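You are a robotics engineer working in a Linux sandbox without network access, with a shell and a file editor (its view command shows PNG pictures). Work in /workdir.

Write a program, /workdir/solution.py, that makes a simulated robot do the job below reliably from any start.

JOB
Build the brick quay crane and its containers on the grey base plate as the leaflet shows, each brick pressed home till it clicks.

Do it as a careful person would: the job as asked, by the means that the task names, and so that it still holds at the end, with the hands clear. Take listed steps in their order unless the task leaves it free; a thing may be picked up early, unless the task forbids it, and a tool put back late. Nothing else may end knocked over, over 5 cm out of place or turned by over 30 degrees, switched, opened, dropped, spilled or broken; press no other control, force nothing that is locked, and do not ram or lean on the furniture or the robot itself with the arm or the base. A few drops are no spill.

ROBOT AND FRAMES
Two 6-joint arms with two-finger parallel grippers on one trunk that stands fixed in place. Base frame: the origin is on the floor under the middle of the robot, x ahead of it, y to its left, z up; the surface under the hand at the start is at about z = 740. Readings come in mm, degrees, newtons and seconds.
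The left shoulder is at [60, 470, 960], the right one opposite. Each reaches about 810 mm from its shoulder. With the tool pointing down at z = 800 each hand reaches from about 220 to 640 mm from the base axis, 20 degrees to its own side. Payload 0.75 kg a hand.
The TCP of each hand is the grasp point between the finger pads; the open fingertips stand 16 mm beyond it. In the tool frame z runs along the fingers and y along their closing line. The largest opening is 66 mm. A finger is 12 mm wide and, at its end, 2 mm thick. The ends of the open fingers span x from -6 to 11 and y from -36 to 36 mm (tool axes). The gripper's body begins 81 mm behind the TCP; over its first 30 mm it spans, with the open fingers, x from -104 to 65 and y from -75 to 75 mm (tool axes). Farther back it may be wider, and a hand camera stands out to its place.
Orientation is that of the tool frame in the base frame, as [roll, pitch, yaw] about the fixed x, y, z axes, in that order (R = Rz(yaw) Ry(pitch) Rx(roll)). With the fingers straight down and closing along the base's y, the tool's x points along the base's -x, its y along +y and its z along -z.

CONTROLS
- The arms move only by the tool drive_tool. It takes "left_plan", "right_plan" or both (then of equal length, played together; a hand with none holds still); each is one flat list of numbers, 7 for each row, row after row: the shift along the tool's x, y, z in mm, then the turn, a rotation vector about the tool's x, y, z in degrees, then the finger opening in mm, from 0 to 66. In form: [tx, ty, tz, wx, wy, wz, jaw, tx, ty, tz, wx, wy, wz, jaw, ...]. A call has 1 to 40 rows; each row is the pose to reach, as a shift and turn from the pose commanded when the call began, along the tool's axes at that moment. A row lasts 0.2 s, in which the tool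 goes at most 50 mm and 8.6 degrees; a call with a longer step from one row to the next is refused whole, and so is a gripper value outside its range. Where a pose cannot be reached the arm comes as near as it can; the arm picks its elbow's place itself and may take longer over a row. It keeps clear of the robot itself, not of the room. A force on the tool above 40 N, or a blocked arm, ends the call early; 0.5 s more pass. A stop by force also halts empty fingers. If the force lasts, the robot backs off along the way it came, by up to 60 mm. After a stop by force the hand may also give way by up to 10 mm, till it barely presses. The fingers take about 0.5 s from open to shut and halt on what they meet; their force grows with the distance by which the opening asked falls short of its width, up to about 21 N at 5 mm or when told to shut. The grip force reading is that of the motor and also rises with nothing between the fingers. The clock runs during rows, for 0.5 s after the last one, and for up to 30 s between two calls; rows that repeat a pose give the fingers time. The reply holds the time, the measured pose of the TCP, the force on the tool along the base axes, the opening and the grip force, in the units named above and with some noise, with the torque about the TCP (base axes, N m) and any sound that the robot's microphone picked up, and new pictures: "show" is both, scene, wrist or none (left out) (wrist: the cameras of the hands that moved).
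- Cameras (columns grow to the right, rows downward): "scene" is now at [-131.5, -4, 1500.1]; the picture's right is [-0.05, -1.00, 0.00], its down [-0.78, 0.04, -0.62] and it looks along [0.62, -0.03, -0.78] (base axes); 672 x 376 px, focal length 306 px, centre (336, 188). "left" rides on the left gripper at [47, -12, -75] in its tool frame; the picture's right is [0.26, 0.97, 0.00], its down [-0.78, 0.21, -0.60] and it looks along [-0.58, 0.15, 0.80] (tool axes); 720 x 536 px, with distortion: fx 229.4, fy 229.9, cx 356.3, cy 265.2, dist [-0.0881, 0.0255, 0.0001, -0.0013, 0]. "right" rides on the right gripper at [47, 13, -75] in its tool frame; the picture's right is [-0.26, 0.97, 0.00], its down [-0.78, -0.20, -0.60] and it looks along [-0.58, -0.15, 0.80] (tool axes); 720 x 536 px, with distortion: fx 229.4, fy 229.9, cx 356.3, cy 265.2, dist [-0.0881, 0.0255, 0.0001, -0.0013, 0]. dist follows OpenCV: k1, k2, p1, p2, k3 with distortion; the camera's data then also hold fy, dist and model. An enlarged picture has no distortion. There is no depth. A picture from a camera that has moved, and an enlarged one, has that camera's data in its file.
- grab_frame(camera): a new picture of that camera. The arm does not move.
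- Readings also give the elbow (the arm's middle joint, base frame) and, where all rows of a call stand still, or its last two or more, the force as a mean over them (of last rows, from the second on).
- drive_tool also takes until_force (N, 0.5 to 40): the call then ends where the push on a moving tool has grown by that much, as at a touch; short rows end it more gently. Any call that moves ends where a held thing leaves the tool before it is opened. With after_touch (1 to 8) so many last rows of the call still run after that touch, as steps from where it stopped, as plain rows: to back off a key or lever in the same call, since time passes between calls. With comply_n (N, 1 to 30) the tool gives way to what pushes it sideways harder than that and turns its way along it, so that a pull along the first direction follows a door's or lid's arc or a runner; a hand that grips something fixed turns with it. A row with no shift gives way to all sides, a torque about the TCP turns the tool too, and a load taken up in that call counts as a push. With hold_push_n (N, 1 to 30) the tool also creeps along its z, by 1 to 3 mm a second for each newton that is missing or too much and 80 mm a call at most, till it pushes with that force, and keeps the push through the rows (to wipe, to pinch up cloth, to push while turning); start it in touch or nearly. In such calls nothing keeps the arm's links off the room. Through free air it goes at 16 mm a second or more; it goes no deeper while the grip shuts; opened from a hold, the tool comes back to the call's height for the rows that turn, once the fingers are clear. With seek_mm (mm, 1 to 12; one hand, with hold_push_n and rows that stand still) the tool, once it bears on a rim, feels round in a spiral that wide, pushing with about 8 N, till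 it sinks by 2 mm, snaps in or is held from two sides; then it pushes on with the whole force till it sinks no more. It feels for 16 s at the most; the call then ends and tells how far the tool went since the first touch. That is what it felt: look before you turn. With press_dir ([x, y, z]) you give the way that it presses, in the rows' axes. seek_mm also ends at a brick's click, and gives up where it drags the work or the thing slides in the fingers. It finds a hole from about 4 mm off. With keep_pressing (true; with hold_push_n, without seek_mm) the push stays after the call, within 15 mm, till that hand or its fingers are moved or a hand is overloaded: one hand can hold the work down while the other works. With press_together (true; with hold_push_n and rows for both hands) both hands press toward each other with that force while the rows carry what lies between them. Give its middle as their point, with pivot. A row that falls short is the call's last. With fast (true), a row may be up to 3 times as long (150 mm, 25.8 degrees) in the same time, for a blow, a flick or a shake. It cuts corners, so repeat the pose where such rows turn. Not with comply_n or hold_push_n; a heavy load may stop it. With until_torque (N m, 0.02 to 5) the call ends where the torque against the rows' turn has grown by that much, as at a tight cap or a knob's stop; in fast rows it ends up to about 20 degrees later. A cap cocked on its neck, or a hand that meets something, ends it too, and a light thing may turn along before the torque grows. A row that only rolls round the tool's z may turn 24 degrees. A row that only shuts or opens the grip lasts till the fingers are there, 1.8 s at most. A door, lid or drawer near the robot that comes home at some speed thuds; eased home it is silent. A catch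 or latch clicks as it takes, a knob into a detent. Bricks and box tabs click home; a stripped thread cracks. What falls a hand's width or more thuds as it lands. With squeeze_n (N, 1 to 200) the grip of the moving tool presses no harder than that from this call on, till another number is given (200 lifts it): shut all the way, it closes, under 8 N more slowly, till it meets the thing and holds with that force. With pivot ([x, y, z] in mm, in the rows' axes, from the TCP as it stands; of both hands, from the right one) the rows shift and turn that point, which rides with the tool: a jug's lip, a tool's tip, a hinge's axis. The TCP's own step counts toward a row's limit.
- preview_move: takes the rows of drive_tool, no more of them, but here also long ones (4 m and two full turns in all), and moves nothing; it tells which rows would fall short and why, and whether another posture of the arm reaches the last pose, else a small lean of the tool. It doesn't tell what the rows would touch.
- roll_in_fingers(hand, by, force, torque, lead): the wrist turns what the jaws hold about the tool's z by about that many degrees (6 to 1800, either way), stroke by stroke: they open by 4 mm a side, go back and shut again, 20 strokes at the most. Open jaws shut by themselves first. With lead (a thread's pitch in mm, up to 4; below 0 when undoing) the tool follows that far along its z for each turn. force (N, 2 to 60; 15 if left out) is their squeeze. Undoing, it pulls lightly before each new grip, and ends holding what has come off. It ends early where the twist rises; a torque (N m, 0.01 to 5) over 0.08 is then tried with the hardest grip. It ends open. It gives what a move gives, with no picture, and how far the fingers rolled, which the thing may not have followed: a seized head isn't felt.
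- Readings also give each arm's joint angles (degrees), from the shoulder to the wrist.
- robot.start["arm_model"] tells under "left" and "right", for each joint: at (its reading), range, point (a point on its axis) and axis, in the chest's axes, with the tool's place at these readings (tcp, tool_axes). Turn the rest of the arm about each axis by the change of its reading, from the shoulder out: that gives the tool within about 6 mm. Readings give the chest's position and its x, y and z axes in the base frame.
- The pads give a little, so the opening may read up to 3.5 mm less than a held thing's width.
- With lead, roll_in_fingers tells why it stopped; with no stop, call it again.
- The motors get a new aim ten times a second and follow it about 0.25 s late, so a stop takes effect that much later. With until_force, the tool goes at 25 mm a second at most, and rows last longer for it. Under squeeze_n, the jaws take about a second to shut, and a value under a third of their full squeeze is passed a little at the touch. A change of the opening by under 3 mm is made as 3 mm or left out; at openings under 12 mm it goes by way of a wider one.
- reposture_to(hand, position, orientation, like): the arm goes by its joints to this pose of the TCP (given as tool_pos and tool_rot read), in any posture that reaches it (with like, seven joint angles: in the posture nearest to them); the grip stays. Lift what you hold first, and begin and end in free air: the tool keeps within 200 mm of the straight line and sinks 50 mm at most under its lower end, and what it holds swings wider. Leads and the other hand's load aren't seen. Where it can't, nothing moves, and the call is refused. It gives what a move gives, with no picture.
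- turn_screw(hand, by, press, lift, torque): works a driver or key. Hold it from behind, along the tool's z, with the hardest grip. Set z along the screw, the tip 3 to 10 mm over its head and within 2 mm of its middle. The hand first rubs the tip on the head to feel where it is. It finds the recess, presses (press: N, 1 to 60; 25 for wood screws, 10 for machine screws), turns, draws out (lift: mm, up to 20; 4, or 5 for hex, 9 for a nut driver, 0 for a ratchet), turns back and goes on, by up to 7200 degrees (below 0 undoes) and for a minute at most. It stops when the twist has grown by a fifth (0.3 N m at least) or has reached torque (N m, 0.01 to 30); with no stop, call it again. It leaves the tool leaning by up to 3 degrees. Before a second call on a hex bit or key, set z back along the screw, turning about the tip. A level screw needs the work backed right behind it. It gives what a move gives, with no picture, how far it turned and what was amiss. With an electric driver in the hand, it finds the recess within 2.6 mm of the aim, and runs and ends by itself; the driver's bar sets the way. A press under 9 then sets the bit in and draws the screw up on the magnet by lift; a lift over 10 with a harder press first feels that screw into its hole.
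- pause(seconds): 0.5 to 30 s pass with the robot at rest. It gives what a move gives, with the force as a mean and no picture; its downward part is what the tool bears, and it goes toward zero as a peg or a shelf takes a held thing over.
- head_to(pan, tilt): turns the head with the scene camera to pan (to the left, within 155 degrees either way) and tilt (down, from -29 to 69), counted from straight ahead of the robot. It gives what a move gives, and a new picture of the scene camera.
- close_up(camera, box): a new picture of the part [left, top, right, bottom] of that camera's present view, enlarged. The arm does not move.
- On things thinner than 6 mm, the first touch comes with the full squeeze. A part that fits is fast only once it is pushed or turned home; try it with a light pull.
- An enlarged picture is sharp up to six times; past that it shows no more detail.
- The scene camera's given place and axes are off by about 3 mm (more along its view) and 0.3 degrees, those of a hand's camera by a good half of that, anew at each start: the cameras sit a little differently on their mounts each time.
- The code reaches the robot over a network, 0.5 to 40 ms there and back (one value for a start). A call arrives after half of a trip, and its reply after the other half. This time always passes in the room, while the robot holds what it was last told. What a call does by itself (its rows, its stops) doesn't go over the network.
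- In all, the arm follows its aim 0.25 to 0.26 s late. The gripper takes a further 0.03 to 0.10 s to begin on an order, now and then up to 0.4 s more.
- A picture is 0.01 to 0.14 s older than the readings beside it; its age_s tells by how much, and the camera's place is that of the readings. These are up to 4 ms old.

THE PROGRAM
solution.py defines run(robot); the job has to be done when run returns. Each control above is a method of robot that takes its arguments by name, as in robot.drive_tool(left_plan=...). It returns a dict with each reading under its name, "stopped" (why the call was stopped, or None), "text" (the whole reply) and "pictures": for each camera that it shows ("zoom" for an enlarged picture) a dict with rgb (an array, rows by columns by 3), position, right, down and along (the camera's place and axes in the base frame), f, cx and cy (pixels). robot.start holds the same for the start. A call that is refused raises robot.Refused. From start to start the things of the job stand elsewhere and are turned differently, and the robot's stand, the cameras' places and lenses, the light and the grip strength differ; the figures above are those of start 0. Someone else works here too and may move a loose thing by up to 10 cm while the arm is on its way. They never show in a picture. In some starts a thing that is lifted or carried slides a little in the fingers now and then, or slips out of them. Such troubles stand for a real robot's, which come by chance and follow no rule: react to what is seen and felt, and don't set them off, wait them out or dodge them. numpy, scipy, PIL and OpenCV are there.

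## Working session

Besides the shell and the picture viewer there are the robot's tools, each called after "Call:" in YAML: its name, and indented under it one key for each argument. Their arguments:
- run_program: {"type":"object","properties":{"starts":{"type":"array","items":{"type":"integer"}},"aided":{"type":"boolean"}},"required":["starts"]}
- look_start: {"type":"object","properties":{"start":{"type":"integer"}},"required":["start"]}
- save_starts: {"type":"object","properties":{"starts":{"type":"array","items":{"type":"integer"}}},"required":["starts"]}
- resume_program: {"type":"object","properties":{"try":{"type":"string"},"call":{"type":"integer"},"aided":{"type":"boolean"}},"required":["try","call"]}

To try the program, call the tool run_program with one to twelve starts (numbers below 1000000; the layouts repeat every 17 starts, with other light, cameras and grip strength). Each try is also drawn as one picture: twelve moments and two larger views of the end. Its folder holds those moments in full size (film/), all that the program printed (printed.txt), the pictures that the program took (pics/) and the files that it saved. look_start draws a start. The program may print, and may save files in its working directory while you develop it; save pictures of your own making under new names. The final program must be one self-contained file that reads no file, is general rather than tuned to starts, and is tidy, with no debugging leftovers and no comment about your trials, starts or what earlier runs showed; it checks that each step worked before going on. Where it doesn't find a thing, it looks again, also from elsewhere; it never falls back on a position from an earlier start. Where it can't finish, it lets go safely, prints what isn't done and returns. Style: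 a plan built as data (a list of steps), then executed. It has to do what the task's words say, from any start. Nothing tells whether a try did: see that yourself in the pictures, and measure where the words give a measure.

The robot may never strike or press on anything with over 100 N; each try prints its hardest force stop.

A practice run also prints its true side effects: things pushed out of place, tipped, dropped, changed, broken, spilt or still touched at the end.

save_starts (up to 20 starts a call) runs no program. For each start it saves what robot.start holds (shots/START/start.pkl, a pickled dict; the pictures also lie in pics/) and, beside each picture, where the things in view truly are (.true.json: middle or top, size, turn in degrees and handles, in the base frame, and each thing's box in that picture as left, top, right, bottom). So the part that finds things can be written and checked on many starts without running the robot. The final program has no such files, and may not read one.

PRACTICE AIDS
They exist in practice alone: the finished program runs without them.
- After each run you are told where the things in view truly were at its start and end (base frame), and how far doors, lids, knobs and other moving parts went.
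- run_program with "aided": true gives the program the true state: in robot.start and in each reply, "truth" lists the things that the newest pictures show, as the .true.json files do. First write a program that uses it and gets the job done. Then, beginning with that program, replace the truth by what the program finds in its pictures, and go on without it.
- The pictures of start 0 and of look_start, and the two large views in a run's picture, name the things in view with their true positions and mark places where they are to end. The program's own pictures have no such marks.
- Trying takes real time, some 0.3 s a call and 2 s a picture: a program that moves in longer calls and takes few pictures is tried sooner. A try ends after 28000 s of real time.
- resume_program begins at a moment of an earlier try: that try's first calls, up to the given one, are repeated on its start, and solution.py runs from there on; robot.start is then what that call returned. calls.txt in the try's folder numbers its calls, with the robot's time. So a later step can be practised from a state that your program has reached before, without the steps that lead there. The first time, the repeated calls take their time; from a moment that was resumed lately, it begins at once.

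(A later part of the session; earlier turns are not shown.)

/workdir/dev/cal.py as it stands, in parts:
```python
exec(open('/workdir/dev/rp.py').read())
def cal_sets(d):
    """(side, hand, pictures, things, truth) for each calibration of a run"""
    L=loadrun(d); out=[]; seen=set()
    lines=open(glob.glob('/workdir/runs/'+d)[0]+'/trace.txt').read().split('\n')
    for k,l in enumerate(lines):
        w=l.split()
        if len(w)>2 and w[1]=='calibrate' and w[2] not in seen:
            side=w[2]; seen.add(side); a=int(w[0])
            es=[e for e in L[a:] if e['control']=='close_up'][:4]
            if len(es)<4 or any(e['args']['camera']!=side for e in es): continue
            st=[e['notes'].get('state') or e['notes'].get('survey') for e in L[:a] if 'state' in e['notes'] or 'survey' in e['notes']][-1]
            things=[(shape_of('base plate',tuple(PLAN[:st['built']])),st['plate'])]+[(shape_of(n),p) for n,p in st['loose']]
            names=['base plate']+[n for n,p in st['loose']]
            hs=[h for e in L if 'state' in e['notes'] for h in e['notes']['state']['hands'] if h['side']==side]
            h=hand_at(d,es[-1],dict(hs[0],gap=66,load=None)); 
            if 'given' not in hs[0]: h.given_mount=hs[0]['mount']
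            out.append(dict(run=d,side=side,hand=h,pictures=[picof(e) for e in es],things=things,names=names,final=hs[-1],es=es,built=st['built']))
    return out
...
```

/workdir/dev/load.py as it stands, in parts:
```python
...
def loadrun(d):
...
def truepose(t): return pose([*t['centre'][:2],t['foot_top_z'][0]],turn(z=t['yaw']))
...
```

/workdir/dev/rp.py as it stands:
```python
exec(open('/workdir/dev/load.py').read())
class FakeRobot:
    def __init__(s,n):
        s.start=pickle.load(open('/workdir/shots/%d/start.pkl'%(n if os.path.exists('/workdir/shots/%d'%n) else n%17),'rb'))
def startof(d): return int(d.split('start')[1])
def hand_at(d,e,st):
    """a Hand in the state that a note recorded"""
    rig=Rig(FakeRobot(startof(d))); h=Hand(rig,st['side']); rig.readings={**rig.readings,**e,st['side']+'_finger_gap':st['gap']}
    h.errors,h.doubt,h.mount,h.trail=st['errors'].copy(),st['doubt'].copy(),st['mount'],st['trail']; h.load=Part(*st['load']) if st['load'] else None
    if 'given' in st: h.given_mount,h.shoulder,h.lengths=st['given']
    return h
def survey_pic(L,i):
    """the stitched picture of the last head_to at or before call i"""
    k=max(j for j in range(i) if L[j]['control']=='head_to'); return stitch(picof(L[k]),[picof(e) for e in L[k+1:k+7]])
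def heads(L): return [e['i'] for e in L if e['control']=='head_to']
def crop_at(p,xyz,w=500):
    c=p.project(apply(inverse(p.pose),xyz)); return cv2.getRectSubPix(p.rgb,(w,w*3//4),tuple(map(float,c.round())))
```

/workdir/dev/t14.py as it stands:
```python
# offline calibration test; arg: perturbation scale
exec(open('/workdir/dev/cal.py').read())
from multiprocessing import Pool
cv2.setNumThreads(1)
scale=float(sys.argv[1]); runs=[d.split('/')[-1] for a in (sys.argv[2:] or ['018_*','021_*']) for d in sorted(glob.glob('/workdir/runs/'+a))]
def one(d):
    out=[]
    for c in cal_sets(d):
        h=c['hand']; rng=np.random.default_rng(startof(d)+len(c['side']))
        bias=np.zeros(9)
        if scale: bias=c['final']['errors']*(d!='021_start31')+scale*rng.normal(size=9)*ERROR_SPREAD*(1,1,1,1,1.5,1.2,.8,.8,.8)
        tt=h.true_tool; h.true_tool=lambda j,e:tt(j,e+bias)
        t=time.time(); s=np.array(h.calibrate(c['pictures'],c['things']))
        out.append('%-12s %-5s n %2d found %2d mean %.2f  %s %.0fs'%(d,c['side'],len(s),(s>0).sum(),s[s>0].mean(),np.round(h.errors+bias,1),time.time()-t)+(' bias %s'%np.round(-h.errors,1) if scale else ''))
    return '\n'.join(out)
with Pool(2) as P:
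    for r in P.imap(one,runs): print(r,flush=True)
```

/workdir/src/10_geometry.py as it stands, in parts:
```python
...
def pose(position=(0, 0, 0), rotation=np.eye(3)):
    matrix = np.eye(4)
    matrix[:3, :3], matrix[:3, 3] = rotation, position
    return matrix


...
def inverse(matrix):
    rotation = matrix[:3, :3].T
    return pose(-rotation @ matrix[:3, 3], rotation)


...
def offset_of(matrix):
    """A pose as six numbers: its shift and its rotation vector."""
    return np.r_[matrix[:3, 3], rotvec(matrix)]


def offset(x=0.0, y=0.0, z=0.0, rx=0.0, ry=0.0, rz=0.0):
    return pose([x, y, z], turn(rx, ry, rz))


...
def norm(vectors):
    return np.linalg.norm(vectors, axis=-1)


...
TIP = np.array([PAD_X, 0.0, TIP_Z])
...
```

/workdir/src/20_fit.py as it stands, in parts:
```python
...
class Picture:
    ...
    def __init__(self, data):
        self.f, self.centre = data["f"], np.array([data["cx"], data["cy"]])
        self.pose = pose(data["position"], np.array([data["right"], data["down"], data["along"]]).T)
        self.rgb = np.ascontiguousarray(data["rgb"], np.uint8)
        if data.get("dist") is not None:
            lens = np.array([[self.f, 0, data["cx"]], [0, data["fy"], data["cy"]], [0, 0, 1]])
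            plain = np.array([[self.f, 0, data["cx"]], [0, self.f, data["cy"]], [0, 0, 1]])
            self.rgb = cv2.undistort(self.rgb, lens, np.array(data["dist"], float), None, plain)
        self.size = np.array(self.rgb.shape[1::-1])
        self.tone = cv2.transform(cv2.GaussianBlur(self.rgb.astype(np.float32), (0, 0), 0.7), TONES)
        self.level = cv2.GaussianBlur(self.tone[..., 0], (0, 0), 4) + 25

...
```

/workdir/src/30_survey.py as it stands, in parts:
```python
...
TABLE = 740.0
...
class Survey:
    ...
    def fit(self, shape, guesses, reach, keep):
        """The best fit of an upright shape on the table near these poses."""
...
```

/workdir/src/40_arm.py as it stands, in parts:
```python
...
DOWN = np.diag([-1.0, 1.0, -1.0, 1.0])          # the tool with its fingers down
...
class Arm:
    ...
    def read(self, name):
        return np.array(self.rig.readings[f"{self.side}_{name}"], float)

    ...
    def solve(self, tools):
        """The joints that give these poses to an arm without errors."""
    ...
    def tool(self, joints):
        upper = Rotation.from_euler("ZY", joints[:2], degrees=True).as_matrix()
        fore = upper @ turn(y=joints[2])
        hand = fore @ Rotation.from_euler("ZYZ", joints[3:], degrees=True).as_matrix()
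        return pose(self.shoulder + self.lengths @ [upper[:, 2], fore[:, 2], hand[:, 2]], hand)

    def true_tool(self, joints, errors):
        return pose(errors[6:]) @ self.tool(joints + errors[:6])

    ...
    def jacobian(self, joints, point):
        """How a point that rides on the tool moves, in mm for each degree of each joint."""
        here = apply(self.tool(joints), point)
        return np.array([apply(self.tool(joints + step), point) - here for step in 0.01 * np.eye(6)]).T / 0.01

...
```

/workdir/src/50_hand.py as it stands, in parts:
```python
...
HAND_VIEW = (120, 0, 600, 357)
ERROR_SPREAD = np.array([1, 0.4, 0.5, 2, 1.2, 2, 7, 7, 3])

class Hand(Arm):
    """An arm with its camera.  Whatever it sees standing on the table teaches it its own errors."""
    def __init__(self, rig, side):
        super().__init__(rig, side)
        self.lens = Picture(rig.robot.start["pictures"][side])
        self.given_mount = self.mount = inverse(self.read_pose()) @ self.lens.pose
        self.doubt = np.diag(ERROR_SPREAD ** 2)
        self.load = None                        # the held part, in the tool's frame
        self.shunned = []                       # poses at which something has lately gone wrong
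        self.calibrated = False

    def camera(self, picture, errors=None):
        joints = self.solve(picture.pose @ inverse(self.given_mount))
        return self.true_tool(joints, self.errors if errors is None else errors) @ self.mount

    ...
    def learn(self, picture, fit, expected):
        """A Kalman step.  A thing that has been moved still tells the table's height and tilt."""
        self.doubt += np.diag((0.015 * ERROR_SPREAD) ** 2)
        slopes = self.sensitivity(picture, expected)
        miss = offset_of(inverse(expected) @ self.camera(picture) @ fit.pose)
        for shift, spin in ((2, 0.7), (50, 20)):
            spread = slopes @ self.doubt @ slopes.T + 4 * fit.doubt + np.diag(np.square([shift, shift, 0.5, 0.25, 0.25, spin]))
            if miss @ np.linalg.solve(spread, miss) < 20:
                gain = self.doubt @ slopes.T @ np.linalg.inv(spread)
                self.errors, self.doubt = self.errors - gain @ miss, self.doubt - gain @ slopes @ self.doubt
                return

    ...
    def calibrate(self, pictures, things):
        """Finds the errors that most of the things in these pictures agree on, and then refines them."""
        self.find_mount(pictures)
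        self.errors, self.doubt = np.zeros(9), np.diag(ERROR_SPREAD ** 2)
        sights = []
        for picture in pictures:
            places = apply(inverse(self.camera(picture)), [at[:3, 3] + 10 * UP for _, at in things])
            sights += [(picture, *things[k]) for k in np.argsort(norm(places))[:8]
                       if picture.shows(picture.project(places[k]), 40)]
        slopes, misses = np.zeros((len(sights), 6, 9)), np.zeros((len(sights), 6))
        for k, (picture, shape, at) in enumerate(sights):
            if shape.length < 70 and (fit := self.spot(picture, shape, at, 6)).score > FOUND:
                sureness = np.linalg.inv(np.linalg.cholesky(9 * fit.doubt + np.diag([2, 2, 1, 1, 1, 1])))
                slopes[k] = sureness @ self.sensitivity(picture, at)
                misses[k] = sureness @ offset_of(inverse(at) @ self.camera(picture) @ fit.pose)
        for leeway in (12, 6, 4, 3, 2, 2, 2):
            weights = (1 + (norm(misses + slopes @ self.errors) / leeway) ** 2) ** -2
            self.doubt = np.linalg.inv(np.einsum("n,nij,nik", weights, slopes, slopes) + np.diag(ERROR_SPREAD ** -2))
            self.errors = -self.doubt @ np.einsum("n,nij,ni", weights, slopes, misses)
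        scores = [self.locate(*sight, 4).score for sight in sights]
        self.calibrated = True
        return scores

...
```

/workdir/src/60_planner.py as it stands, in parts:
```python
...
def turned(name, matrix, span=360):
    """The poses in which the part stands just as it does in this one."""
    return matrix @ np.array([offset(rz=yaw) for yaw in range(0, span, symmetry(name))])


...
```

```bash
cd /workdir && cat > dev/t16.py <<'E'
exec(open('/workdir/dev/cal.py').read())
from scipy.optimize import least_squares
R=pickle.load(open('/tmp/obs.pkl','rb')); np.set_printoptions(precision=1)
def mA(h,q,x): return h.true_tool(q,x[:9])
def mB(h,q,x):  # wrist errors turn about the TCP
    return pose(x[6:9]+h.tool(q+x[:6]*(1,1,1,0,0,0))[:3,3],h.tool(q+x[:6])[:3,:3])
def mC(h,q,x):  # share of wrist errors that moves the TCP is free
    return pose(x[6:9]+h.tool(q+x[:6]*(1,1,1,x[15]+.5,x[16]+.5,0))[:3,3],h.tool(q+x[:6])[:3,:3])
for key in sorted({(r['run'],r['side']) for r in R}):
  O=[r for r in R if (r['run'],r['side'])==key]
  if len(O)<12: continue
  h=hand_at(key[0],{},O[0]['st'])
  W=[np.linalg.inv(np.linalg.cholesky(4*o['fit'][3]+np.diag([.6,.6,.3,.15,.15,.6])**2)) for o in O]
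  for M in (mA,mB,mC):
    def miss(x): return np.array([offset_of(inverse(o['T'])@M(h,o['joints'],x)@h.mount@offset(*x[9:15])@o['fit'][0]) for o in O])
    sd=np.array([3,3,3,5,5,5,5,5,5,.5,.5,.5,.2,.2,.2,1,1])
    r=least_squares(lambda x:np.r_[np.einsum('nij,nj->ni',W,miss(x)).ravel(),x/sd],np.zeros(17),loss='soft_l1')
    m=miss(r.x)
    print(key[0][9:],key[1][0],len(O),M.__name__,'%.0f'%r.cost,r.x[:6],r.x[6:9],r.x[15:],'res',(1.48*np.median(np.abs(m),0)).round(2).tolist())
E
python3 dev/t16.py
```

```text
18 l 20 mA 21 [-0.9  0.2 -0.1  3.1 -0.2  2. ] [ 0.1 -2.3  0.3] [0. 0.] res [0.13, 0.38, 0.3, 0.42, 0.17, 0.21]
18 l 20 mB 57 [-0.2 -0.2  0.7  3.2 -0.4  2.9] [ 3.7 -3.1 -1.7] [0. 0.] res [0.69, 0.45, 0.47, 0.57, 0.2, 0.29]
18 l 20 mC 20 [-0.9  0.2  0.   3.1 -0.1  2.1] [ 0.5 -2.3 -0. ] [0.4 0.4] res [0.2, 0.36, 0.3, 0.46, 0.18, 0.21]
18 r 39 mA 25 [-0.5 -0.3  0.6  1.8 -0.1  2.3] [ 2.7 -1.  -0.5] [0. 0.] res [0.31, 0.35, 0.29, 0.18, 0.15, 0.5]
18 r 39 mB 30 [ 0.1 -0.2  0.5  1.9 -0.   2.8] [ 2.4 -1.  -0.5] [0. 0.] res [0.3, 0.31, 0.3, 0.19, 0.17, 0.52]
18 r 39 mC 25 [-0.5 -0.3  0.6  1.8 -0.1  2.3] [ 2.7 -1.  -0.5] [ 0.4 -0.2] res [0.29, 0.33, 0.29, 0.17, 0.17, 0.5]
21 r 20 mA 33 [-1.   0.1 -0.4  3.3  0.1  1.3] [-2.2 -1.9  1.1] [0. 0.] res [0.45, 0.44, 0.95, 0.22, 0.3, 0.21]
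21 r 20 mB 44 [ 0.2  0.3 -0.6  3.4  0.1  2.4] [-2.2 -3.1  1.6] [0. 0.] res [0.45, 1.12, 0.9, 0.2, 0.27, 0.27]
21 r 20 mC 31 [-0.7  0.1 -0.5  3.4  0.1  1.6] [-2.3 -2.3  0.7] [0.2 0.2] res [0.41, 0.37, 1.03, 0.25, 0.27, 0.24]
22 l 31 mA 28 [-1.2  0.1 -0.1  3.9 -0.2 -1.2] [-1.4 -3.3 -0.9] [0. 0.] res [0.43, 0.3, 0.23, 0.17, 0.13, 0.22]
22 l 31 mB 151 [-0.3  0.5  0.1  4.1 -0.6 -0.3] [ 2.2 -3.4  2. ] [0. 0.] res [0.49, 1.33, 1.75, 0.25, 0.17, 0.4]
22 l 31 mC 27 [-1.3  0.1 -0.   3.9 -0.2 -1.2] [-1.5 -3.  -0.8] [0.5 1.4] res [0.38, 0.28, 0.23, 0.18, 0.12, 0.23]
22 r 26 mA 28 [ 0.4  0.1  0.1 -1.1 -1.5 -0.9] [-4.2  0.2 -0.5] [0. 0.] res [0.22, 0.35, 0.48, 0.16, 0.13, 0.42]
22 r 26 mB 44 [ 0.   0.3 -0.3 -1.1 -1.2 -1.1] [-1.8  2.2 -1. ] [0. 0.] res [0.41, 0.71, 0.51, 0.19, 0.13, 0.47]
22 r 26 mC 28 [ 0.3  0.1  0.1 -1.1 -1.5 -1. ] [-4.2  0.1 -0.5] [0.2 0.5] res [0.19, 0.35, 0.47, 0.16, 0.13, 0.45]
24 l 15 mA 23 [ 0.7 -0.4  0.7 -1.4  1.5 -4.9] [ 9.   1.3 -0.1] [0. 0.] res [0.45, 0.71, 0.51, 0.2, 0.27, 0.23]
24 l 15 mB 69 [ 0.8 -0.7  1.9 -1.2  0.8 -5. ] [ 8.  -1.8  2.5] [0. 0.] res [1.67, 1.92, 1.22, 0.16, 0.16, 0.21]
24 l 15 mC 21 [ 0.7 -0.4  0.9 -1.2  1.4 -5.1] [9.3 2.  0.2] [1.  0.4] res [0.49, 0.48, 0.37, 0.18, 0.18, 0.17]
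24 r 65 mA 52 [ 0.6  0.1  0.1 -1.9 -3.4 -0.9] [-10.6   1.    1.4] [0. 0.] res [0.32, 0.42, 0.35, 0.11, 0.13, 0.37]
24 r 65 mB 187 [-0.1  0.4 -1.4 -1.9 -2.2 -1.4] [-8.1  4.1 -3.2] [0. 0.] res [0.87, 0.73, 0.47, 0.13, 0.09, 0.3]
24 r 65 mC 51 [ 0.5  0.2  0.1 -1.9 -3.4 -0.9] [-10.4   1.2   1.3] [0.4 0.5] res [0.26, 0.33, 0.35, 0.1, 0.12, 0.36]
26 r 66 mA 126 [ 0.2 -0.1 -0.  -0.7 -0.2  1.6] [-1.2  1.1  0.1] [0. 0.] res [0.51, 0.52, 0.46, 0.36, 0.17, 0.38]
26 r 66 mB 134 [-0.  -0.1 -0.2 -0.7  0.1  1.4] [-1.6  0.8 -0.9] [0. 0.] res [0.59, 0.61, 0.7, 0.29, 0.17, 0.36]
26 r 66 mC 97 [ 0.3 -0.3  0.5 -0.7 -0.3  1.7] [-2.1  0.4  0.5] [0.6 3.8] res [0.26, 0.35, 0.48, 0.28, 0.17, 0.39]
27 l 41 mA 25 [-0.1  0.  -0.2  0.3 -0.2  1.2] [-1.6 -0.1 -0.5] [0. 0.] res [0.23, 0.36, 0.21, 0.23, 0.09, 0.31]
27 l 41 mB 27 [-0.   0.1 -0.2  0.3 -0.1  1.3] [-1.3 -0.3 -0.7] [0. 0.] res [0.35, 0.32, 0.22, 0.22, 0.09, 0.34]
27 l 41 mC 25 [-0.1  0.  -0.2  0.3 -0.2  1.2] [-1.6 -0.2 -0.6] [0.4 0.4] res [0.23, 0.36, 0.19, 0.23, 0.09, 0.31]
27 r 31 mA 50 [-0.5 -0.1 -0.5  1.5 -0.3  0.8] [-4.4 -0.2 -2.1] [0. 0.] res [0.58, 0.7, 0.62, 0.23, 0.11, 0.33]
27 r 31 mB 63 [-0.2  0.1 -0.7  1.6 -0.3  1.1] [-5.2  1.  -1.4] [0. 0.] res [0.52, 0.47, 0.88, 0.21, 0.1, 0.28]
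27 r 31 mC 48 [-0.4 -0.1 -0.6  1.6 -0.3  0.9] [-4.2  0.5 -2. ] [ 0.3 -0.5] res [0.53, 0.57, 0.62, 0.21, 0.11, 0.29]
28 r 45 mA 33 [-0.4 -0.2  0.3  1.2 -2.2  2.2] [-6.2 -0.3  0. ] [0. 0.] res [0.3, 0.32, 0.23, 0.17, 0.11, 0.39]
28 r 45 mB 71 [-0.1  0.4 -1.   1.2 -1.6  2.5] [-6.2  0.9 -1. ] [0. 0.] res [0.46, 0.69, 0.59, 0.22, 0.15, 0.38]
28 r 45 mC 32 [-0.3 -0.1  0.2  1.2 -2.2  2.2] [-6.2 -0.2 -0.1] [0.3 0.4] res [0.33, 0.31, 0.24, 0.17, 0.13, 0.39]
```

```bash
cd /workdir && python3 - <<'E'
s=open('src/50_hand.py').read()
s=s.replace("ERROR_SPREAD = np.array([1, 0.4, 0.5, 2, 1.2, 2, 7, 7, 3])","ERROR_SPREAD = np.array([1.3, 0.2, 0.33, 3, 3, 2.5, 12, 4, 1.2])")
s=s.replace("        self.doubt = np.diag(ERROR_SPREAD ** 2)\n","        self.doubt = self.first_doubt()\n")
s=s.replace('''    def camera(self, picture''','''    def first_doubt(self):
        """The covariance of the errors.  They are large at the wrist, but mostly cancel at the fingertips."""
        joints = self.solve(offset(*self.shoulder[:2] + (480, 0), TABLE) @ DOWN)
        slopes = np.c_[self.jacobian(joints, TIP), np.eye(3)] / 6
        return np.linalg.inv(np.diag(ERROR_SPREAD ** -2) + slopes.T @ slopes)

    def camera(self, picture''')
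s=s.replace("np.zeros(9), np.diag(ERROR_SPREAD ** 2)","np.zeros(9), self.first_doubt()")
s=s.replace('''            self.doubt = np.linalg.inv(np.einsum("n,nij,nik", weights, slopes, slopes) + np.diag(ERROR_SPREAD ** -2))
''','''            self.doubt = np.linalg.inv(known + np.einsum("n,nij,nik", weights, slopes, slopes))
''')
s=s.replace("        for leeway in (12, 6,","        known = np.linalg.inv(self.doubt)\n        for leeway in (12, 6,")
s=s.replace("(0.015 * ERROR_SPREAD)","(0.018 * ERROR_SPREAD)")
open('src/50_hand.py','w').write(s)
E
sed -i 's/scale\*rng.normal(size=9)\*ERROR_SPREAD\*(1,1,1,1,1.5,1.2,.8,.8,.8)/scale*rng.multivariate_normal(np.zeros(9),h.first_doubt())/' dev/t14.py
export OMP_NUM_THREADS=1 OPENBLAS_NUM_THREADS=1; timeout 560 python3 dev/t14.py 0 '021_*' 018_start0 018_start14
```

```text
021_start18  right n 23 found 23 mean 0.77  [-0.3 -0.3  1.3  1.8 -0.4  2.6 -0.2 -7.1  3.1] 54s
021_start18  left  n 21 found 19 mean 0.74  [-2.1  0.   0.6  3.3 -0.4  1.3  0.7 -4.9  2.4] 23s
021_start21  right n 18 found 16 mean 0.65  [-1.6 -0.   0.1  3.3 -0.1  1.  -1.9 -3.5  2.2] 21s
021_start21  left  n 21 found 20 mean 0.84  [ 0.8 -0.1 -0.1 -2.4  1.6  0.3  6.5 -5.3 -0.4] 52s
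021_start22  right n 22 found 19 mean 0.73  [ 0.8  0.2  0.3 -1.3 -1.5 -0.4 -0.7  0.9  0.6] 26s
021_start22  left  n 21 found 19 mean 0.76  [-1.2  0.1  0.1  3.8 -0.5 -1.2 -1.3 -0.3  0.8] 23s
021_start24  right n 27 found 25 mean 0.82  [ 0.7 -0.1  1.4 -2.1 -4.1 -0.7 -9.9  8.4  5.1] 106s
021_start24  left  n 23 found 21 mean 0.78  [ 1.3 -0.   0.  -1.3  2.4 -4.4  2.2  2.  -0.4] 29s
021_start26  right n 20 found 17 mean 0.80  [-0.1 -0.  -1.  -0.6  0.6  1.  -1.9  3.9 -3.3] 67s
021_start26  left  n 20 found 18 mean 0.78  [ 2.4 -0.1 -0.   0.2  3.7  0.7 -1.3 -4.7 -1.7] 47s
021_start27  left  n 19 found 15 mean 0.83  [-0.1 -0.  -0.1  0.2 -0.3  1.4 -0.1 -0.7 -0.4] 49s
021_start27  right n 20 found 17 mean 0.82  [-0.7 -0.2 -0.2  1.8 -0.4  0.6 -2.7  1.   0.3] 48s
021_start28  right n 20 found 18 mean 0.72  [-0.3 -0.1  0.7  1.2 -2.8  2.4 -1.6 -3.6  3.1] 32s
021_start28  left  n 18 found 15 mean 0.71  [ 1.5 -0.1 -0.2 -5.3 -0.6  2.   0.6  1.7  0.8] 15s
021_start31  right n 23 found 17 mean 0.70  [-0.  -0.   1.6 -0.5 -3.4 -2.8 -8.6  5.5  6.7] 41s
018_start0   right n 19 found 19 mean 0.65  [ 0.3  0.1 -0.6 -0.8  1.1  1.5  5.7 -4.5 -2.4] 29s
018_start0   left  n 21 found 18 mean 0.82  [ 0.9 -0.1 -0.  -1.8  0.1 -1.2  4.8 -1.1 -0.5] 33s
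018_start14  right n 21 found 19 mean 0.73  [-0.1  0.3  0.7 -0.1 -3.4 -3.2  7.7 -4.1  5.3] 16s
018_start14  left  n 20 found 15 mean 0.79  [ 0.4  0.1  0.  -0.4 -1.  -1.1  6.6 -4.8 -0.1] 17s
```

```bash
cd /workdir && cat > /tmp/q.py <<'E'
exec(open('/workdir/dev/cal.py').read())
np.set_printoptions(precision=1)
d=sys.argv[1]
c=cal_sets(d)[0]; h=c['hand']
L=loadrun(d); tr=[e for e in L if e['control']=='head_to'][0]['truth']
things=[]
for (s,a),m in zip(c['things'],c['names']):
    T=[b for t in tr if NAMES.get(t['name'])==m for b in turned(m,truepose(t))]
    if T:
        b=min(T,key=lambda b:norm((a-b)[:3,3])+10*norm((a-b)[:3,0]))
        if norm((a-b)[:3,3])<25: things.append((s,b))
l0=Hand.learn
def learn(self,p,fit,ex):
    print('   learn %.2f'%fit.score,fit.count,ex[:2,3],offset_of(inverse(ex)@self.camera(p)@fit.pose),np.sqrt(np.diag(fit.doubt)),end=''); l0(self,p,fit,ex); print(' ->',self.errors)
Hand.learn=learn
s=np.array(h.calibrate(c['pictures'],things)); print(s.round(2).tolist(),h.errors)
E
python3 /tmp/q.py 021_start31 > /tmp/o1 & python3 /tmp/q.py 021_start24 >/tmp/o2; wait; cat /tmp/o1 /tmp/o2
```

```text
   learn 0.69 378 [ 357. -230.] [-2.  -4.5  2.6  0.3  1.1  0.1] [0.2 0.1 0.3 0.2 0.5 0.1] -> [ 0.3  0.1  0.3 -1.  -2.1 -2.  -1.3  4.3  1.5]
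   learn 0.77 2296 [ 446. -225.] [ 1.1  3.2 -0.7 -0.6 -1.1 -0.7] [0.  0.  0.1 0.1 0.1 0. ] -> [ 0.   0.1  0.6 -0.4 -2.7 -2.5 -2.2  4.6  2.6]
   learn 0.80 249 [ 604. -285.] [-0.4 -3.5 -1.1 -0.5  0.4 -0.1] [0.4 1.3 1.  0.7 0.6 0.6] -> [ 0.   0.1  0.6 -0.5 -2.7 -2.5 -2.3  4.7  2.8]
   learn 0.74 259 [ 385. -515.] [ 2.   1.7 -1.   0.8  1.2 -0.9] [0.1 0.2 0.6 0.5 0.5 0.3] -> [-0.   0.1  0.7 -0.5 -2.8 -2.6 -2.6  4.8  3.1]
   learn 0.72 252 [ 493. -555.] [ 0.5  0.7 -1.5 -0.   0.8 -0.7] [0.3 0.8 0.8 0.6 0.6 0.5] -> [-0.   0.1  0.7 -0.5 -2.9 -2.6 -2.8  4.7  3.3]
   learn 0.79 402 [ 357. -230.] [-0.8 -4.   0.   0.5  0.6  0.2] [0.2 0.2 0.4 0.4 0.5 0.2] -> [ 0.1  0.1  0.8 -0.5 -3.  -2.5 -2.9  4.2  3.5]
   learn 0.82 2172 [ 446. -225.] [ 1.   2.9 -0.4 -0.1 -0.4 -0.7] [0.  0.1 0.1 0.1 0.1 0. ] -> [ 0.1  0.1  0.9 -0.4 -3.2 -2.5 -3.2  4.   4. ]
   learn 0.83 247 [ 537. -323.] [ 2.  -2.3 -0.3 -0.3 -0.1 -0.3] [0.9 0.5 0.7 0.4 0.5 0.5] -> [ 0.1  0.1  0.9 -0.4 -3.2 -2.6 -3.2  4.1  4.1]
   learn 0.64 191 [ 493. -555.] [ 1.4  2.2  0.3  0.2  1.  -0.7] [0.2 0.1 0.5 0.3 0.6 0.3] -> [ 0.1  0.1  0.9 -0.4 -3.2 -2.7 -3.3  4.1  4.2]
   learn 0.75 259 [ 467. -480.] [ 2.8  1.  -0.9  0.1  0.9  0.4] [0.2 0.2 0.6 0.5 0.5 0.3] -> [-0.   0.1  0.9 -0.3 -3.3 -2.8 -3.6  4.4  4.4]
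   learn 0.85 259 [ 385. -515.] [ 2.   2.3  0.5  0.1  0.3 -0.8] [0.2 0.2 0.5 0.4 0.4 0.2] -> [-0.   0.1  0.9 -0.3 -3.3 -2.9 -3.6  4.3  4.5]
   learn 0.84 259 [ 559. -457.] [ 1.9  0.8 -1.7  0.   0.3 -0.7] [0.4 0.1 0.5 0.4 0.4 0.3] -> [-0.1  0.1  1.  -0.3 -3.4 -3.  -3.8  4.4  4.6]
[0.68, 0.77, 0.8, 0.0, 0.8, 0.7, 0.9, 0.7, 0.0, 0.0, 0.78, 0.83, 0.83, 0.0, 0.0, 0.62, 0.73, 0.84, 0.82, 0.0, 0.0] [-0.1  0.1  1.  -0.3 -3.4 -3.  -3.8  4.4  4.6]
   learn 0.83 2348 [ 386. -108.] [-3.5  2.8  0.3  1.  -1.   0.1] [0.  0.  0.1 0.1 0.1 0. ] -> [ 0.8 -0.   0.6 -2.1 -2.9 -0.5 -3.5  4.5  2.2]
   learn 0.88 345 [337.   1.] [ 3.2 -2.  -1.2 -0.4  0.6  0.2] [0.1 0.1 0.3 0.2 0.2 0.1] -> [ 0.9 -0.1  0.7 -2.  -3.  -0.4 -3.3  3.6  2.8]
   learn 0.86 376 [ 354. -242.] [ 0.3 -2.7  2.2  0.1  0.8 -0.2] [0.3 0.2 0.4 0.3 0.3 0.2] -> [ 0.9 -0.   0.9 -1.9 -3.4 -0.3 -3.5  3.4  3.3]
   learn 0.75 249 [ 537. -101.] [ 2.1 -1.6 -2.3  0.2  0.   0.4] [0.9 0.7 0.9 0.7 0.7 0.7] -> [ 1.  -0.1  0.9 -1.9 -3.4 -0.3 -3.6  3.4  3.4]
   learn 0.85 173 [ 508. -216.] [ 0.1 -0.1  0.8 -0.9  0.7 -0.9] [2.9 1.7 2.6 0.8 0.9 0.6] -> [ 1.  -0.1  0.9 -1.9 -3.4 -0.3 -3.6  3.3  3.4]
   learn 0.77 259 [ 406. -336.] [ 1.8 -0.2 -0.8  1.1 -0.3 -0.3] [0.1 0.2 0.6 0.5 0.4 0.3] -> [ 1.  -0.   0.9 -2.  -3.5 -0.2 -3.8  3.3  3.6]
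   learn 0.87 259 [ 440. -214.] [ 1.1  1.3 -1.5 -0.3  0.5 -0.1] [0.2 0.2 0.3 0.3 0.3 0.2] -> [ 1.  -0.   1.  -1.9 -3.6 -0.3 -3.8  3.3  4. ]
   learn 0.92 424 [ 508. -216.] [ 0.9  1.3 -1.6 -0.3  0.5 -0.6] [0.3 0.1 0.3 0.2 0.2 0.1] -> [ 1.  -0.   1.1 -1.9 -3.8 -0.2 -3.8  3.3  4.4]
   learn 0.86 253 [ 507. -378.] [ 1.4  2.1 -0.9 -0.3 -0.3 -0.3] [0.8 0.3 0.8 0.5 0.6 0.4] -> [ 1.  -0.   1.1 -2.  -3.7 -0.2 -3.9  3.3  4.6]
   learn 0.78 431 [ 354. -242.] [ 1.1 -1.5  0.4  0.1  0.6 -0.2] [0.1 0.1 0.3 0.3 0.3 0.1] -> [ 1.  -0.1  1.1 -1.9 -3.8 -0.2 -3.9  3.2  4.6]
   learn 0.85 226 [ 406. -336.] [ 0.7 -0.6  0.9  0.   0.3 -0.4] [0.2 0.4 0.5 0.4 0.5 0.3] -> [ 1.  -0.1  1.2 -1.9 -3.8 -0.3 -3.9  3.2  4.6]
   learn 0.88 254 [ 440. -214.] [ 1.3  0.2 -0.4 -0.1 -0.1 -0.1] [0.6 0.3 0.7 0.5 0.6 0.4] -> [ 1.  -0.1  1.2 -1.9 -3.8 -0.3 -4.   3.2  4.6]
   learn 0.83 1587 [ 386. -108.] [-1.1 -0.1 -0.   0.2 -0.4 -0.2] [0.1 0.1 0.2 0.1 0.1 0.1] -> [ 1.  -0.1  1.2 -1.9 -3.9 -0.3 -4.   3.1  4.7]
   learn 0.81 224 [ 508. -216.] [ 1.8  0.1 -1.  -0.2 -0.4 -0.8] [1.9 0.6 1.5 1.  0.5 0.3] -> [ 1.  -0.1  1.2 -1.9 -3.9 -0.3 -4.   3.   4.7]
   learn 0.88 229 [ 507. -378.] [ 0.   5.1 -0.8 -0.1 -0.1 -0.4] [0.3 0.2 0.6 0.4 0.8 0.3] -> [ 0.9 -0.1  1.2 -1.9 -3.9 -0.5 -4.5  3.3  4.7]
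   learn 0.65 259 [ 500. -286.] [ 2.1  3.8 -1.6  1.2  0.3 -0.5] [0.3 0.6 0.8 0.7 0.7 0.5] -> [ 0.8 -0.1  1.2 -2.  -4.  -0.5 -4.7  3.4  4.7]
   learn 0.81 384 [ 508. -216.] [ 0.7  3.8 -1.   0.3 -0.1 -0.9] [0.2 0.6 0.5 0.5 0.6 0.6] -> [ 0.8 -0.1  1.2 -2.  -4.  -0.6 -4.8  3.4  4.7]
   learn 0.87 250 [ 440. -214.] [ 0.6  2.9 -0.3  0.3 -0.1 -0.2] [0.4 1.1 1.  0.7 0.6 0.5] -> [ 0.8 -0.1  1.2 -2.1 -4.  -0.6 -5.   3.5  4.8]
   learn 0.81 310 [ 354. -242.] [ 2.4  0.2 -0.1  0.5  0.4 -0.1] [0.8 1.1 1.  0.5 0.6 0.6] -> [ 0.8 -0.1  1.3 -2.1 -4.  -0.7 -5.1  3.4  4.8]
[0.83, 0.86, 0.82, 0.91, 0.72, 0.82, 0.85, 0.75, 0.84, 0.76, 0.9, 0.85, 0.0, 0.77, 0.84, 0.87, 0.83, 0.72, 0.8, 0.0, 0.87, 0.92, 0.61, 0.88, 0.8, 0.86, 0.81] [ 0.8 -0.1  1.3 -2.1 -4.  -0.7 -5.1  3.4  4.8]
```

```bash
cd /workdir && cat > /tmp/q2.py <<'E'
exec(open('/tmp/q.py').read().split("l0=Hand")[0])
from scipy.optimize import least_squares
print(np.sqrt(np.diag(h.first_doubt())))
O=[]; l0=Hand.learn
def learn(self,p,fit,ex): O.append((p,fit,ex)); l0(self,p,fit,ex)
Hand.learn=learn
h.calibrate(c['pictures'],things); print(h.errors, np.sqrt(np.diag(h.doubt)))
W=[np.linalg.inv(np.linalg.cholesky(4*o[1].doubt+np.diag([.6,.6,.3,.15,.15,.6])**2)) for o in O]
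def miss(x): return np.array([offset_of(inverse(ex)@h.camera(p,x[:9])@offset(*x[9:15])@f.pose) for p,f,ex in O])
for sd in (np.r_[ERROR_SPREAD,[.01]*6],np.r_[ERROR_SPREAD,1,1,1,.2,.2,.2]):
    r=least_squares(lambda x:np.r_[np.einsum('nij,nj->ni',W,miss(x)).ravel(),x/sd],np.zeros(15),loss='soft_l1')
    print(r.cost,r.x,(1.48*np.median(np.abs(miss(r.x)),0)).round(2).tolist())
print(miss(r.x))
print(offset_of(h.given_mount))
E
python3 /tmp/q2.py 021_start31 > /tmp/o1 & python3 /tmp/q2.py 021_start24 >/tmp/o2; wait; cat /tmp/o1 /tmp/o2
```

```text
[0.9 0.2 0.3 2.5 2.3 2.5 8.8 3.9 1.2]
[-0.1  0.1  1.  -0.3 -3.4 -3.  -3.8  4.4  4.6] [0.2 0.1 0.2 0.2 0.3 0.4 0.9 1.3 0.8]
9.449661264172859 [ 0.1  0.   0.  -0.1 -2.7 -3.2 -8.4  0.3  0.2  0.  -0.  -0.   0.   0.   0. ] [0.59, 0.42, 0.23, 0.24, 0.22, 0.53]
7.811856613710008 [ 0.2  0.   0.1 -0.2 -2.7 -3.1 -7.8  0.4  0.3  0.3 -0.  -0.3  0.   0.   0. ] [0.49, 0.27, 0.31, 0.23, 0.22, 0.53]
[[ 0.  -0.2  0.1 -0.4  0.   0.5]
 [-0.5 -0.2  0.2 -0.2 -0.  -0.2]
 [-0.2  0.   0.1 -0.4 -0.2  0.5]
 [ 0.3 -0.3 -0.9  0.7  0.6 -0.4]
 [-0.4 -0.5 -0.7 -0.2  0.2 -0.2]
 [-0.4 -0.2 -0.   0.3  0.1  0.7]
 [-0.3  0.   0.1  0.1  0.1 -0.1]
 [ 0.7 -0.4 -0.4  0.  -0.4  0.2]
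 [-0.6  0.1  0.2  0.1  0.7 -0.2]
 [ 0.2 -0.2 -0.8 -0.   0.6  0.8]
 [ 0.2 -0.2  0.   0.1 -0.  -0.4]
 [ 0.4  0.3 -1.1 -0.1 -0.  -0.4]]
[ 46.6  11.7 -76.2 -25.7 -33.3 100.8]
[0.9 0.2 0.3 2.5 2.3 2.5 8.8 3.9 1.2]
[ 0.8 -0.1  1.3 -2.1 -4.  -0.7 -5.1  3.4  4.8] [0.2 0.1 0.2 0.2 0.2 0.3 1.  1.3 0.7]
12.072936134891197 [  0.7   0.    0.1  -1.9  -3.3  -0.8 -10.9   0.4   0.    0.   -0.   -0.    0.    0.    0. ] [0.4, 0.46, 0.77, 0.18, 0.3, 0.29]
9.951348213515688 [  0.6   0.    0.   -1.9  -3.2  -0.8 -10.8   0.9   0.1  -0.2  -0.3  -0.3   0.    0.1   0. ] [0.25, 0.29, 0.67, 0.14, 0.28, 0.32]
[[ 0.2 -0.1  0.2 -0.  -0.   0. ]
 [ 0.6  0.4  0.3  0.1 -0.2  0.3]
 [ 0.2 -0.2  0.3 -0.1 -0.  -0.1]
 [ 0.7  0.1 -0.8  0.4 -0.6  0.6]
 [-1.5  0.5  0.9 -0.4  0.3 -0.7]
 [ 0.1 -0.4 -0.8  0.8 -0.9 -0.1]
 [ 0.2 -0.1 -0.6  0.  -0.1  0.1]
 [-0.2 -0.  -0.3 -0.  -0.1 -0.4]
 [ 0.9  0.2 -0.8  0.  -0.7 -0.2]
 [ 0.1 -0.6 -0.  -0.1  0.2 -0. ]
 [ 0.  -0.2  0.2 -0.1 -0.1 -0.3]
 [ 0.4 -0.1 -0.1  0.2 -0.4  0.1]
 [ 0.1  0.2  0.5 -0.  -0.  -0. ]
 [ 0.9  0.  -0.6  0.1 -0.6 -0.7]
 [ 0.1  0.6 -0.7 -0.  -0.4 -0.3]
 [-0.1  0.9 -1.4  1.1  0.  -0.4]
 [-0.3  0.7 -0.6  0.4 -0.4 -0.9]
 [ 0.   0.2 -0.   0.5 -0.3 -0.2]
 [ 0.2 -0.  -0.1  0.3  0.1 -0.2]]
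[ 46.8  11.7 -76.3 -25.5 -33.4 100.8]
```

```bash
cd /workdir && python3 - <<'E'
s=open('src/20_fit.py').read()
s=s.replace('''        self.pose = pose(data["position"], np.array([data["right"], data["down"], data["along"]]).T)
''','''        axes = Rotation.from_matrix(np.transpose([data["right"], data["down"], data["along"]]))
        self.pose = pose(data["position"], axes.as_matrix())
''')
open('src/20_fit.py','w').write(s)
s=open('dev/rp.py').read()
s=s.replace("    return h\n","    h.given_mount,h.mount=(offset(*offset_of(m)) for m in (h.given_mount,h.mount))\n    return h\n")
open('dev/rp.py','w').write(s)
s=open('dev/cal.py').read()
s=s.replace("h.given_mount=hs[0]['mount']","h.given_mount=h.mount")
open('dev/cal.py','w').write(s)
E
export OMP_NUM_THREADS=1 OPENBLAS_NUM_THREADS=1; timeout 560 python3 dev/t14.py 0 '021_*' 018_start0 018_start14
```

```text
021_start18  right n 23 found 23 mean 0.77  [-0.7 -0.1  0.2  1.8  0.2  2.2 -6.7 -8.5  0. ] 15s
021_start18  left  n 21 found 19 mean 0.73  [-1.2  0.1  0.1  3.3 -0.1  1.8 -6.8 -9.7  0.3] 10s
021_start21  right n 18 found 16 mean 0.65  [-1.5  0.  -0.3  3.4  0.   1.  -3.6 -5.5  0.9] 9s
021_start21  left  n 21 found 20 mean 0.84  [ 0.7 -0.1 -0.  -2.4  1.5  0.2  7.3 -4.5  0.2] 11s
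021_start22  right n 22 found 19 mean 0.73  [ 0.7  0.2  0.1 -1.2 -1.4 -0.6 -1.8  0.9  0.4] 13s
021_start22  left  n 21 found 19 mean 0.76  [-1.2  0.1  0.1  3.8 -0.5 -1.2 -1.2 -0.4  0.8] 11s
021_start24  right n 27 found 25 mean 0.83  [  0.5   0.    0.   -1.8  -3.2  -1.  -15.8   5.4   0.3] 20s
021_start24  left  n 23 found 21 mean 0.78  [ 0.8  0.1  0.4 -1.5  2.  -4.8  5.   4.3  1. ] 12s
021_start26  right n 20 found 17 mean 0.81  [ 0.2 -0.1 -0.1 -0.7  0.   1.5  3.3  5.1 -0.4] 16s
021_start26  left  n 20 found 18 mean 0.79  [ 0.2 -0.   0.4 -0.   3.2 -1.  17.2  6.   0.6] 10s
021_start27  left  n 19 found 15 mean 0.83  [-0.2 -0.  -0.   0.1 -0.3  1.3  0.6 -0.3 -0.3] 10s
021_start27  right n 20 found 17 mean 0.82  [-0.8 -0.2 -0.2  1.7 -0.4  0.5 -3.9  1.2 -0.1] 14s
021_start28  right n 20 found 18 mean 0.72  [-0.4 -0.2  0.3  1.3 -2.3  2.1 -3.8 -4.6  0.5] 10s
021_start28  left  n 18 found 15 mean 0.71  [ 1.7 -0.1 -0.2 -5.3 -0.6  2.1 -0.6  1.   0.6] 9s
021_start31  right n 23 found 17 mean 0.76  [  0.   -0.1   0.3  -0.1  -2.6  -3.2 -16.2   0.4   0.7] 10s
018_start0   right n 19 found 19 mean 0.66  [ 0.3  0.1 -0.1 -0.7  0.8  1.4  7.7 -2.8 -0.2] 12s
018_start0   left  n 21 found 18 mean 0.82  [ 0.7 -0.1  0.1 -1.9  0.  -1.4  6.1  0.1  0.1] 8s
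018_start14  right n 21 found 19 mean 0.74  [ 0.   0.3 -0.6  0.1 -2.5 -3.4  0.6 -9.4 -0.4] 10s
018_start14  left  n 20 found 15 mean 0.79  [ 0.3  0.1  0.  -0.4 -1.  -1.2  7.6 -4.1  0. ] 10s
```

```bash
cd /workdir && cat > dev/t14.py <<'E'
# offline calibration test; arg: perturbation scale
exec(open('/workdir/dev/cal.py').read())
from multiprocessing import Pool
cv2.setNumThreads(1)
scale=float(sys.argv[1]); runs=[d.split('/')[-1] for a in (sys.argv[2:] or ['018_*','021_*']) for d in sorted(glob.glob('/workdir/runs/'+a))]
def one(d):
    out=[]
    for c in cal_sets(d):
        h=c['hand']; rng=np.random.default_rng(startof(d)*9+len(c['side']))
        s=np.array(h.calibrate(c['pictures'],c['things'])); e0=h.errors.copy(); o='%-12s %-5s %2d/%2d %.2f'%(d,c['side'],(s>0).sum(),len(s),s[s>0].mean())
        if scale:
            bias=e0+scale*rng.multivariate_normal(np.zeros(9),h.first_doubt())
            tt=h.true_tool; h.true_tool=lambda j,e:tt(j,e+bias)
            s=np.array(h.calibrate(c['pictures'],c['things']))
            o+=' | %2d %.2f dev %.1f bias %s'%((s>0).sum(),s[s>0].mean(),np.abs(h.errors+bias-e0).max(),np.round(e0-bias)[3:8])
        else: o+=str(e0.round(1))
        out.append(o)
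    return '\n'.join(out)
with Pool(2) as P:
    for r in P.imap(one,runs): print(r,flush=True)
E
export OMP_NUM_THREADS=1 OPENBLAS_NUM_THREADS=1; timeout 570 python3 dev/t14.py 1.4
```

```text
018_start0   right 19/19 0.66 | 18 0.63 dev 0.2 bias [  2.   0.  -2. -10.  -7.]
018_start0   left  18/21 0.82 | 17 0.82 dev 0.7 bias [-6. -5. -1. -7. -2.]
018_start12  right 19/24 0.79 | 20 0.80 dev 3.2 bias [ 1.  6.  8. 19.  3.]
018_start12  left  17/20 0.73 | 14 0.72 dev 3.5 bias [  1.  -5.  -1. -16.   5.]
018_start14  right 19/21 0.74 | 19 0.73 dev 1.7 bias [ 1.  4.  1. -2.  7.]
018_start14  left  15/20 0.79 | 17 0.79 dev 2.6 bias [ 1.  1. -1.  3.  5.]
018_start16  right 19/20 0.75 | 19 0.76 dev 1.3 bias [ 1.  3. -4. 21. -0.]
018_start16  left  15/19 0.76 | 15 0.76 dev 2.5 bias [-7.  1.  0.  2. -6.]
018_start3   right 16/20 0.79 | 15 0.79 dev 1.3 bias [-2.  1. -2. 11.  4.]
018_start3   left  14/17 0.78 | 17 0.77 dev 0.4 bias [-2.  1.  4. -5.  1.]
018_start5   right 20/22 0.78 | 22 0.78 dev 1.5 bias [-1.  5.  5.  5. -3.]
018_start5   left  17/20 0.78 | 16 0.77 dev 1.1 bias [-1.  2.  5.  7.  8.]
018_start6   right 21/22 0.77 | 20 0.77 dev 2.6 bias [ -8.  -4.   2. -12.   8.]
018_start6   left  18/23 0.80 | 17 0.80 dev 1.7 bias [ 8. -3.  3. -7.  2.]
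018_start8   right 16/18 0.82 | 15 0.82 dev 1.6 bias [-7.  2.  8.  5. -4.]
018_start8   left  17/20 0.82 | 16 0.82 dev 1.9 bias [-5.  1. -1. -8.  9.]
021_start18  right 23/23 0.77 | 22 0.77 dev 0.6 bias [-3.  2. -2. 15. -2.]
021_start18  left  19/21 0.73 | 18 0.73 dev 0.6 bias [-5. -1.  2. -7.  4.]
021_start21  right 16/18 0.65 | 18 0.65 dev 1.2 bias [ -1.   0.  -3. -10.   5.]
021_start21  left  20/21 0.84 | 21 0.84 dev 2.0 bias [-3. -1.  0. -1. -0.]
021_start22  right 19/22 0.73 | 20 0.73 dev 2.7 bias [-4. -3. -5. -6. -3.]
021_start22  left  19/21 0.76 | 20 0.77 dev 1.6 bias [ 4.  2.  0. 23. -3.]
021_start24  right 25/27 0.83 | 23 0.83 dev 1.6 bias [ 3.  4.  1.  8. -1.]
021_start24  left  21/23 0.78 | 18 0.79 dev 3.2 bias [-1.  3.  1. -5. -3.]
021_start26  right 17/20 0.81 | 17 0.81 dev 2.3 bias [ -4.  -1.   1.  -3. -13.]
021_start26  left  18/20 0.79 | 16 0.79 dev 0.8 bias [ -2.  -1.  -3.  10. -13.]
021_start27  left  15/19 0.83 | 12 0.83 dev 1.8 bias [-5.  2.  5. -1. -6.]
021_start27  right 17/20 0.82 | 17 0.82 dev 1.2 bias [ 1.  1. -2.  5.  9.]
021_start28  right 18/20 0.72 | 17 0.71 dev 0.8 bias [ 1.  4. -7.  4. -6.]
021_start28  left  15/18 0.71 | 14 0.71 dev 1.8 bias [-6.  1.  4.  7. -7.]
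021_start31  right 17/23 0.76 | 17 0.77 dev 1.1 bias [ 2.  3. -2.  1. -1.]
```

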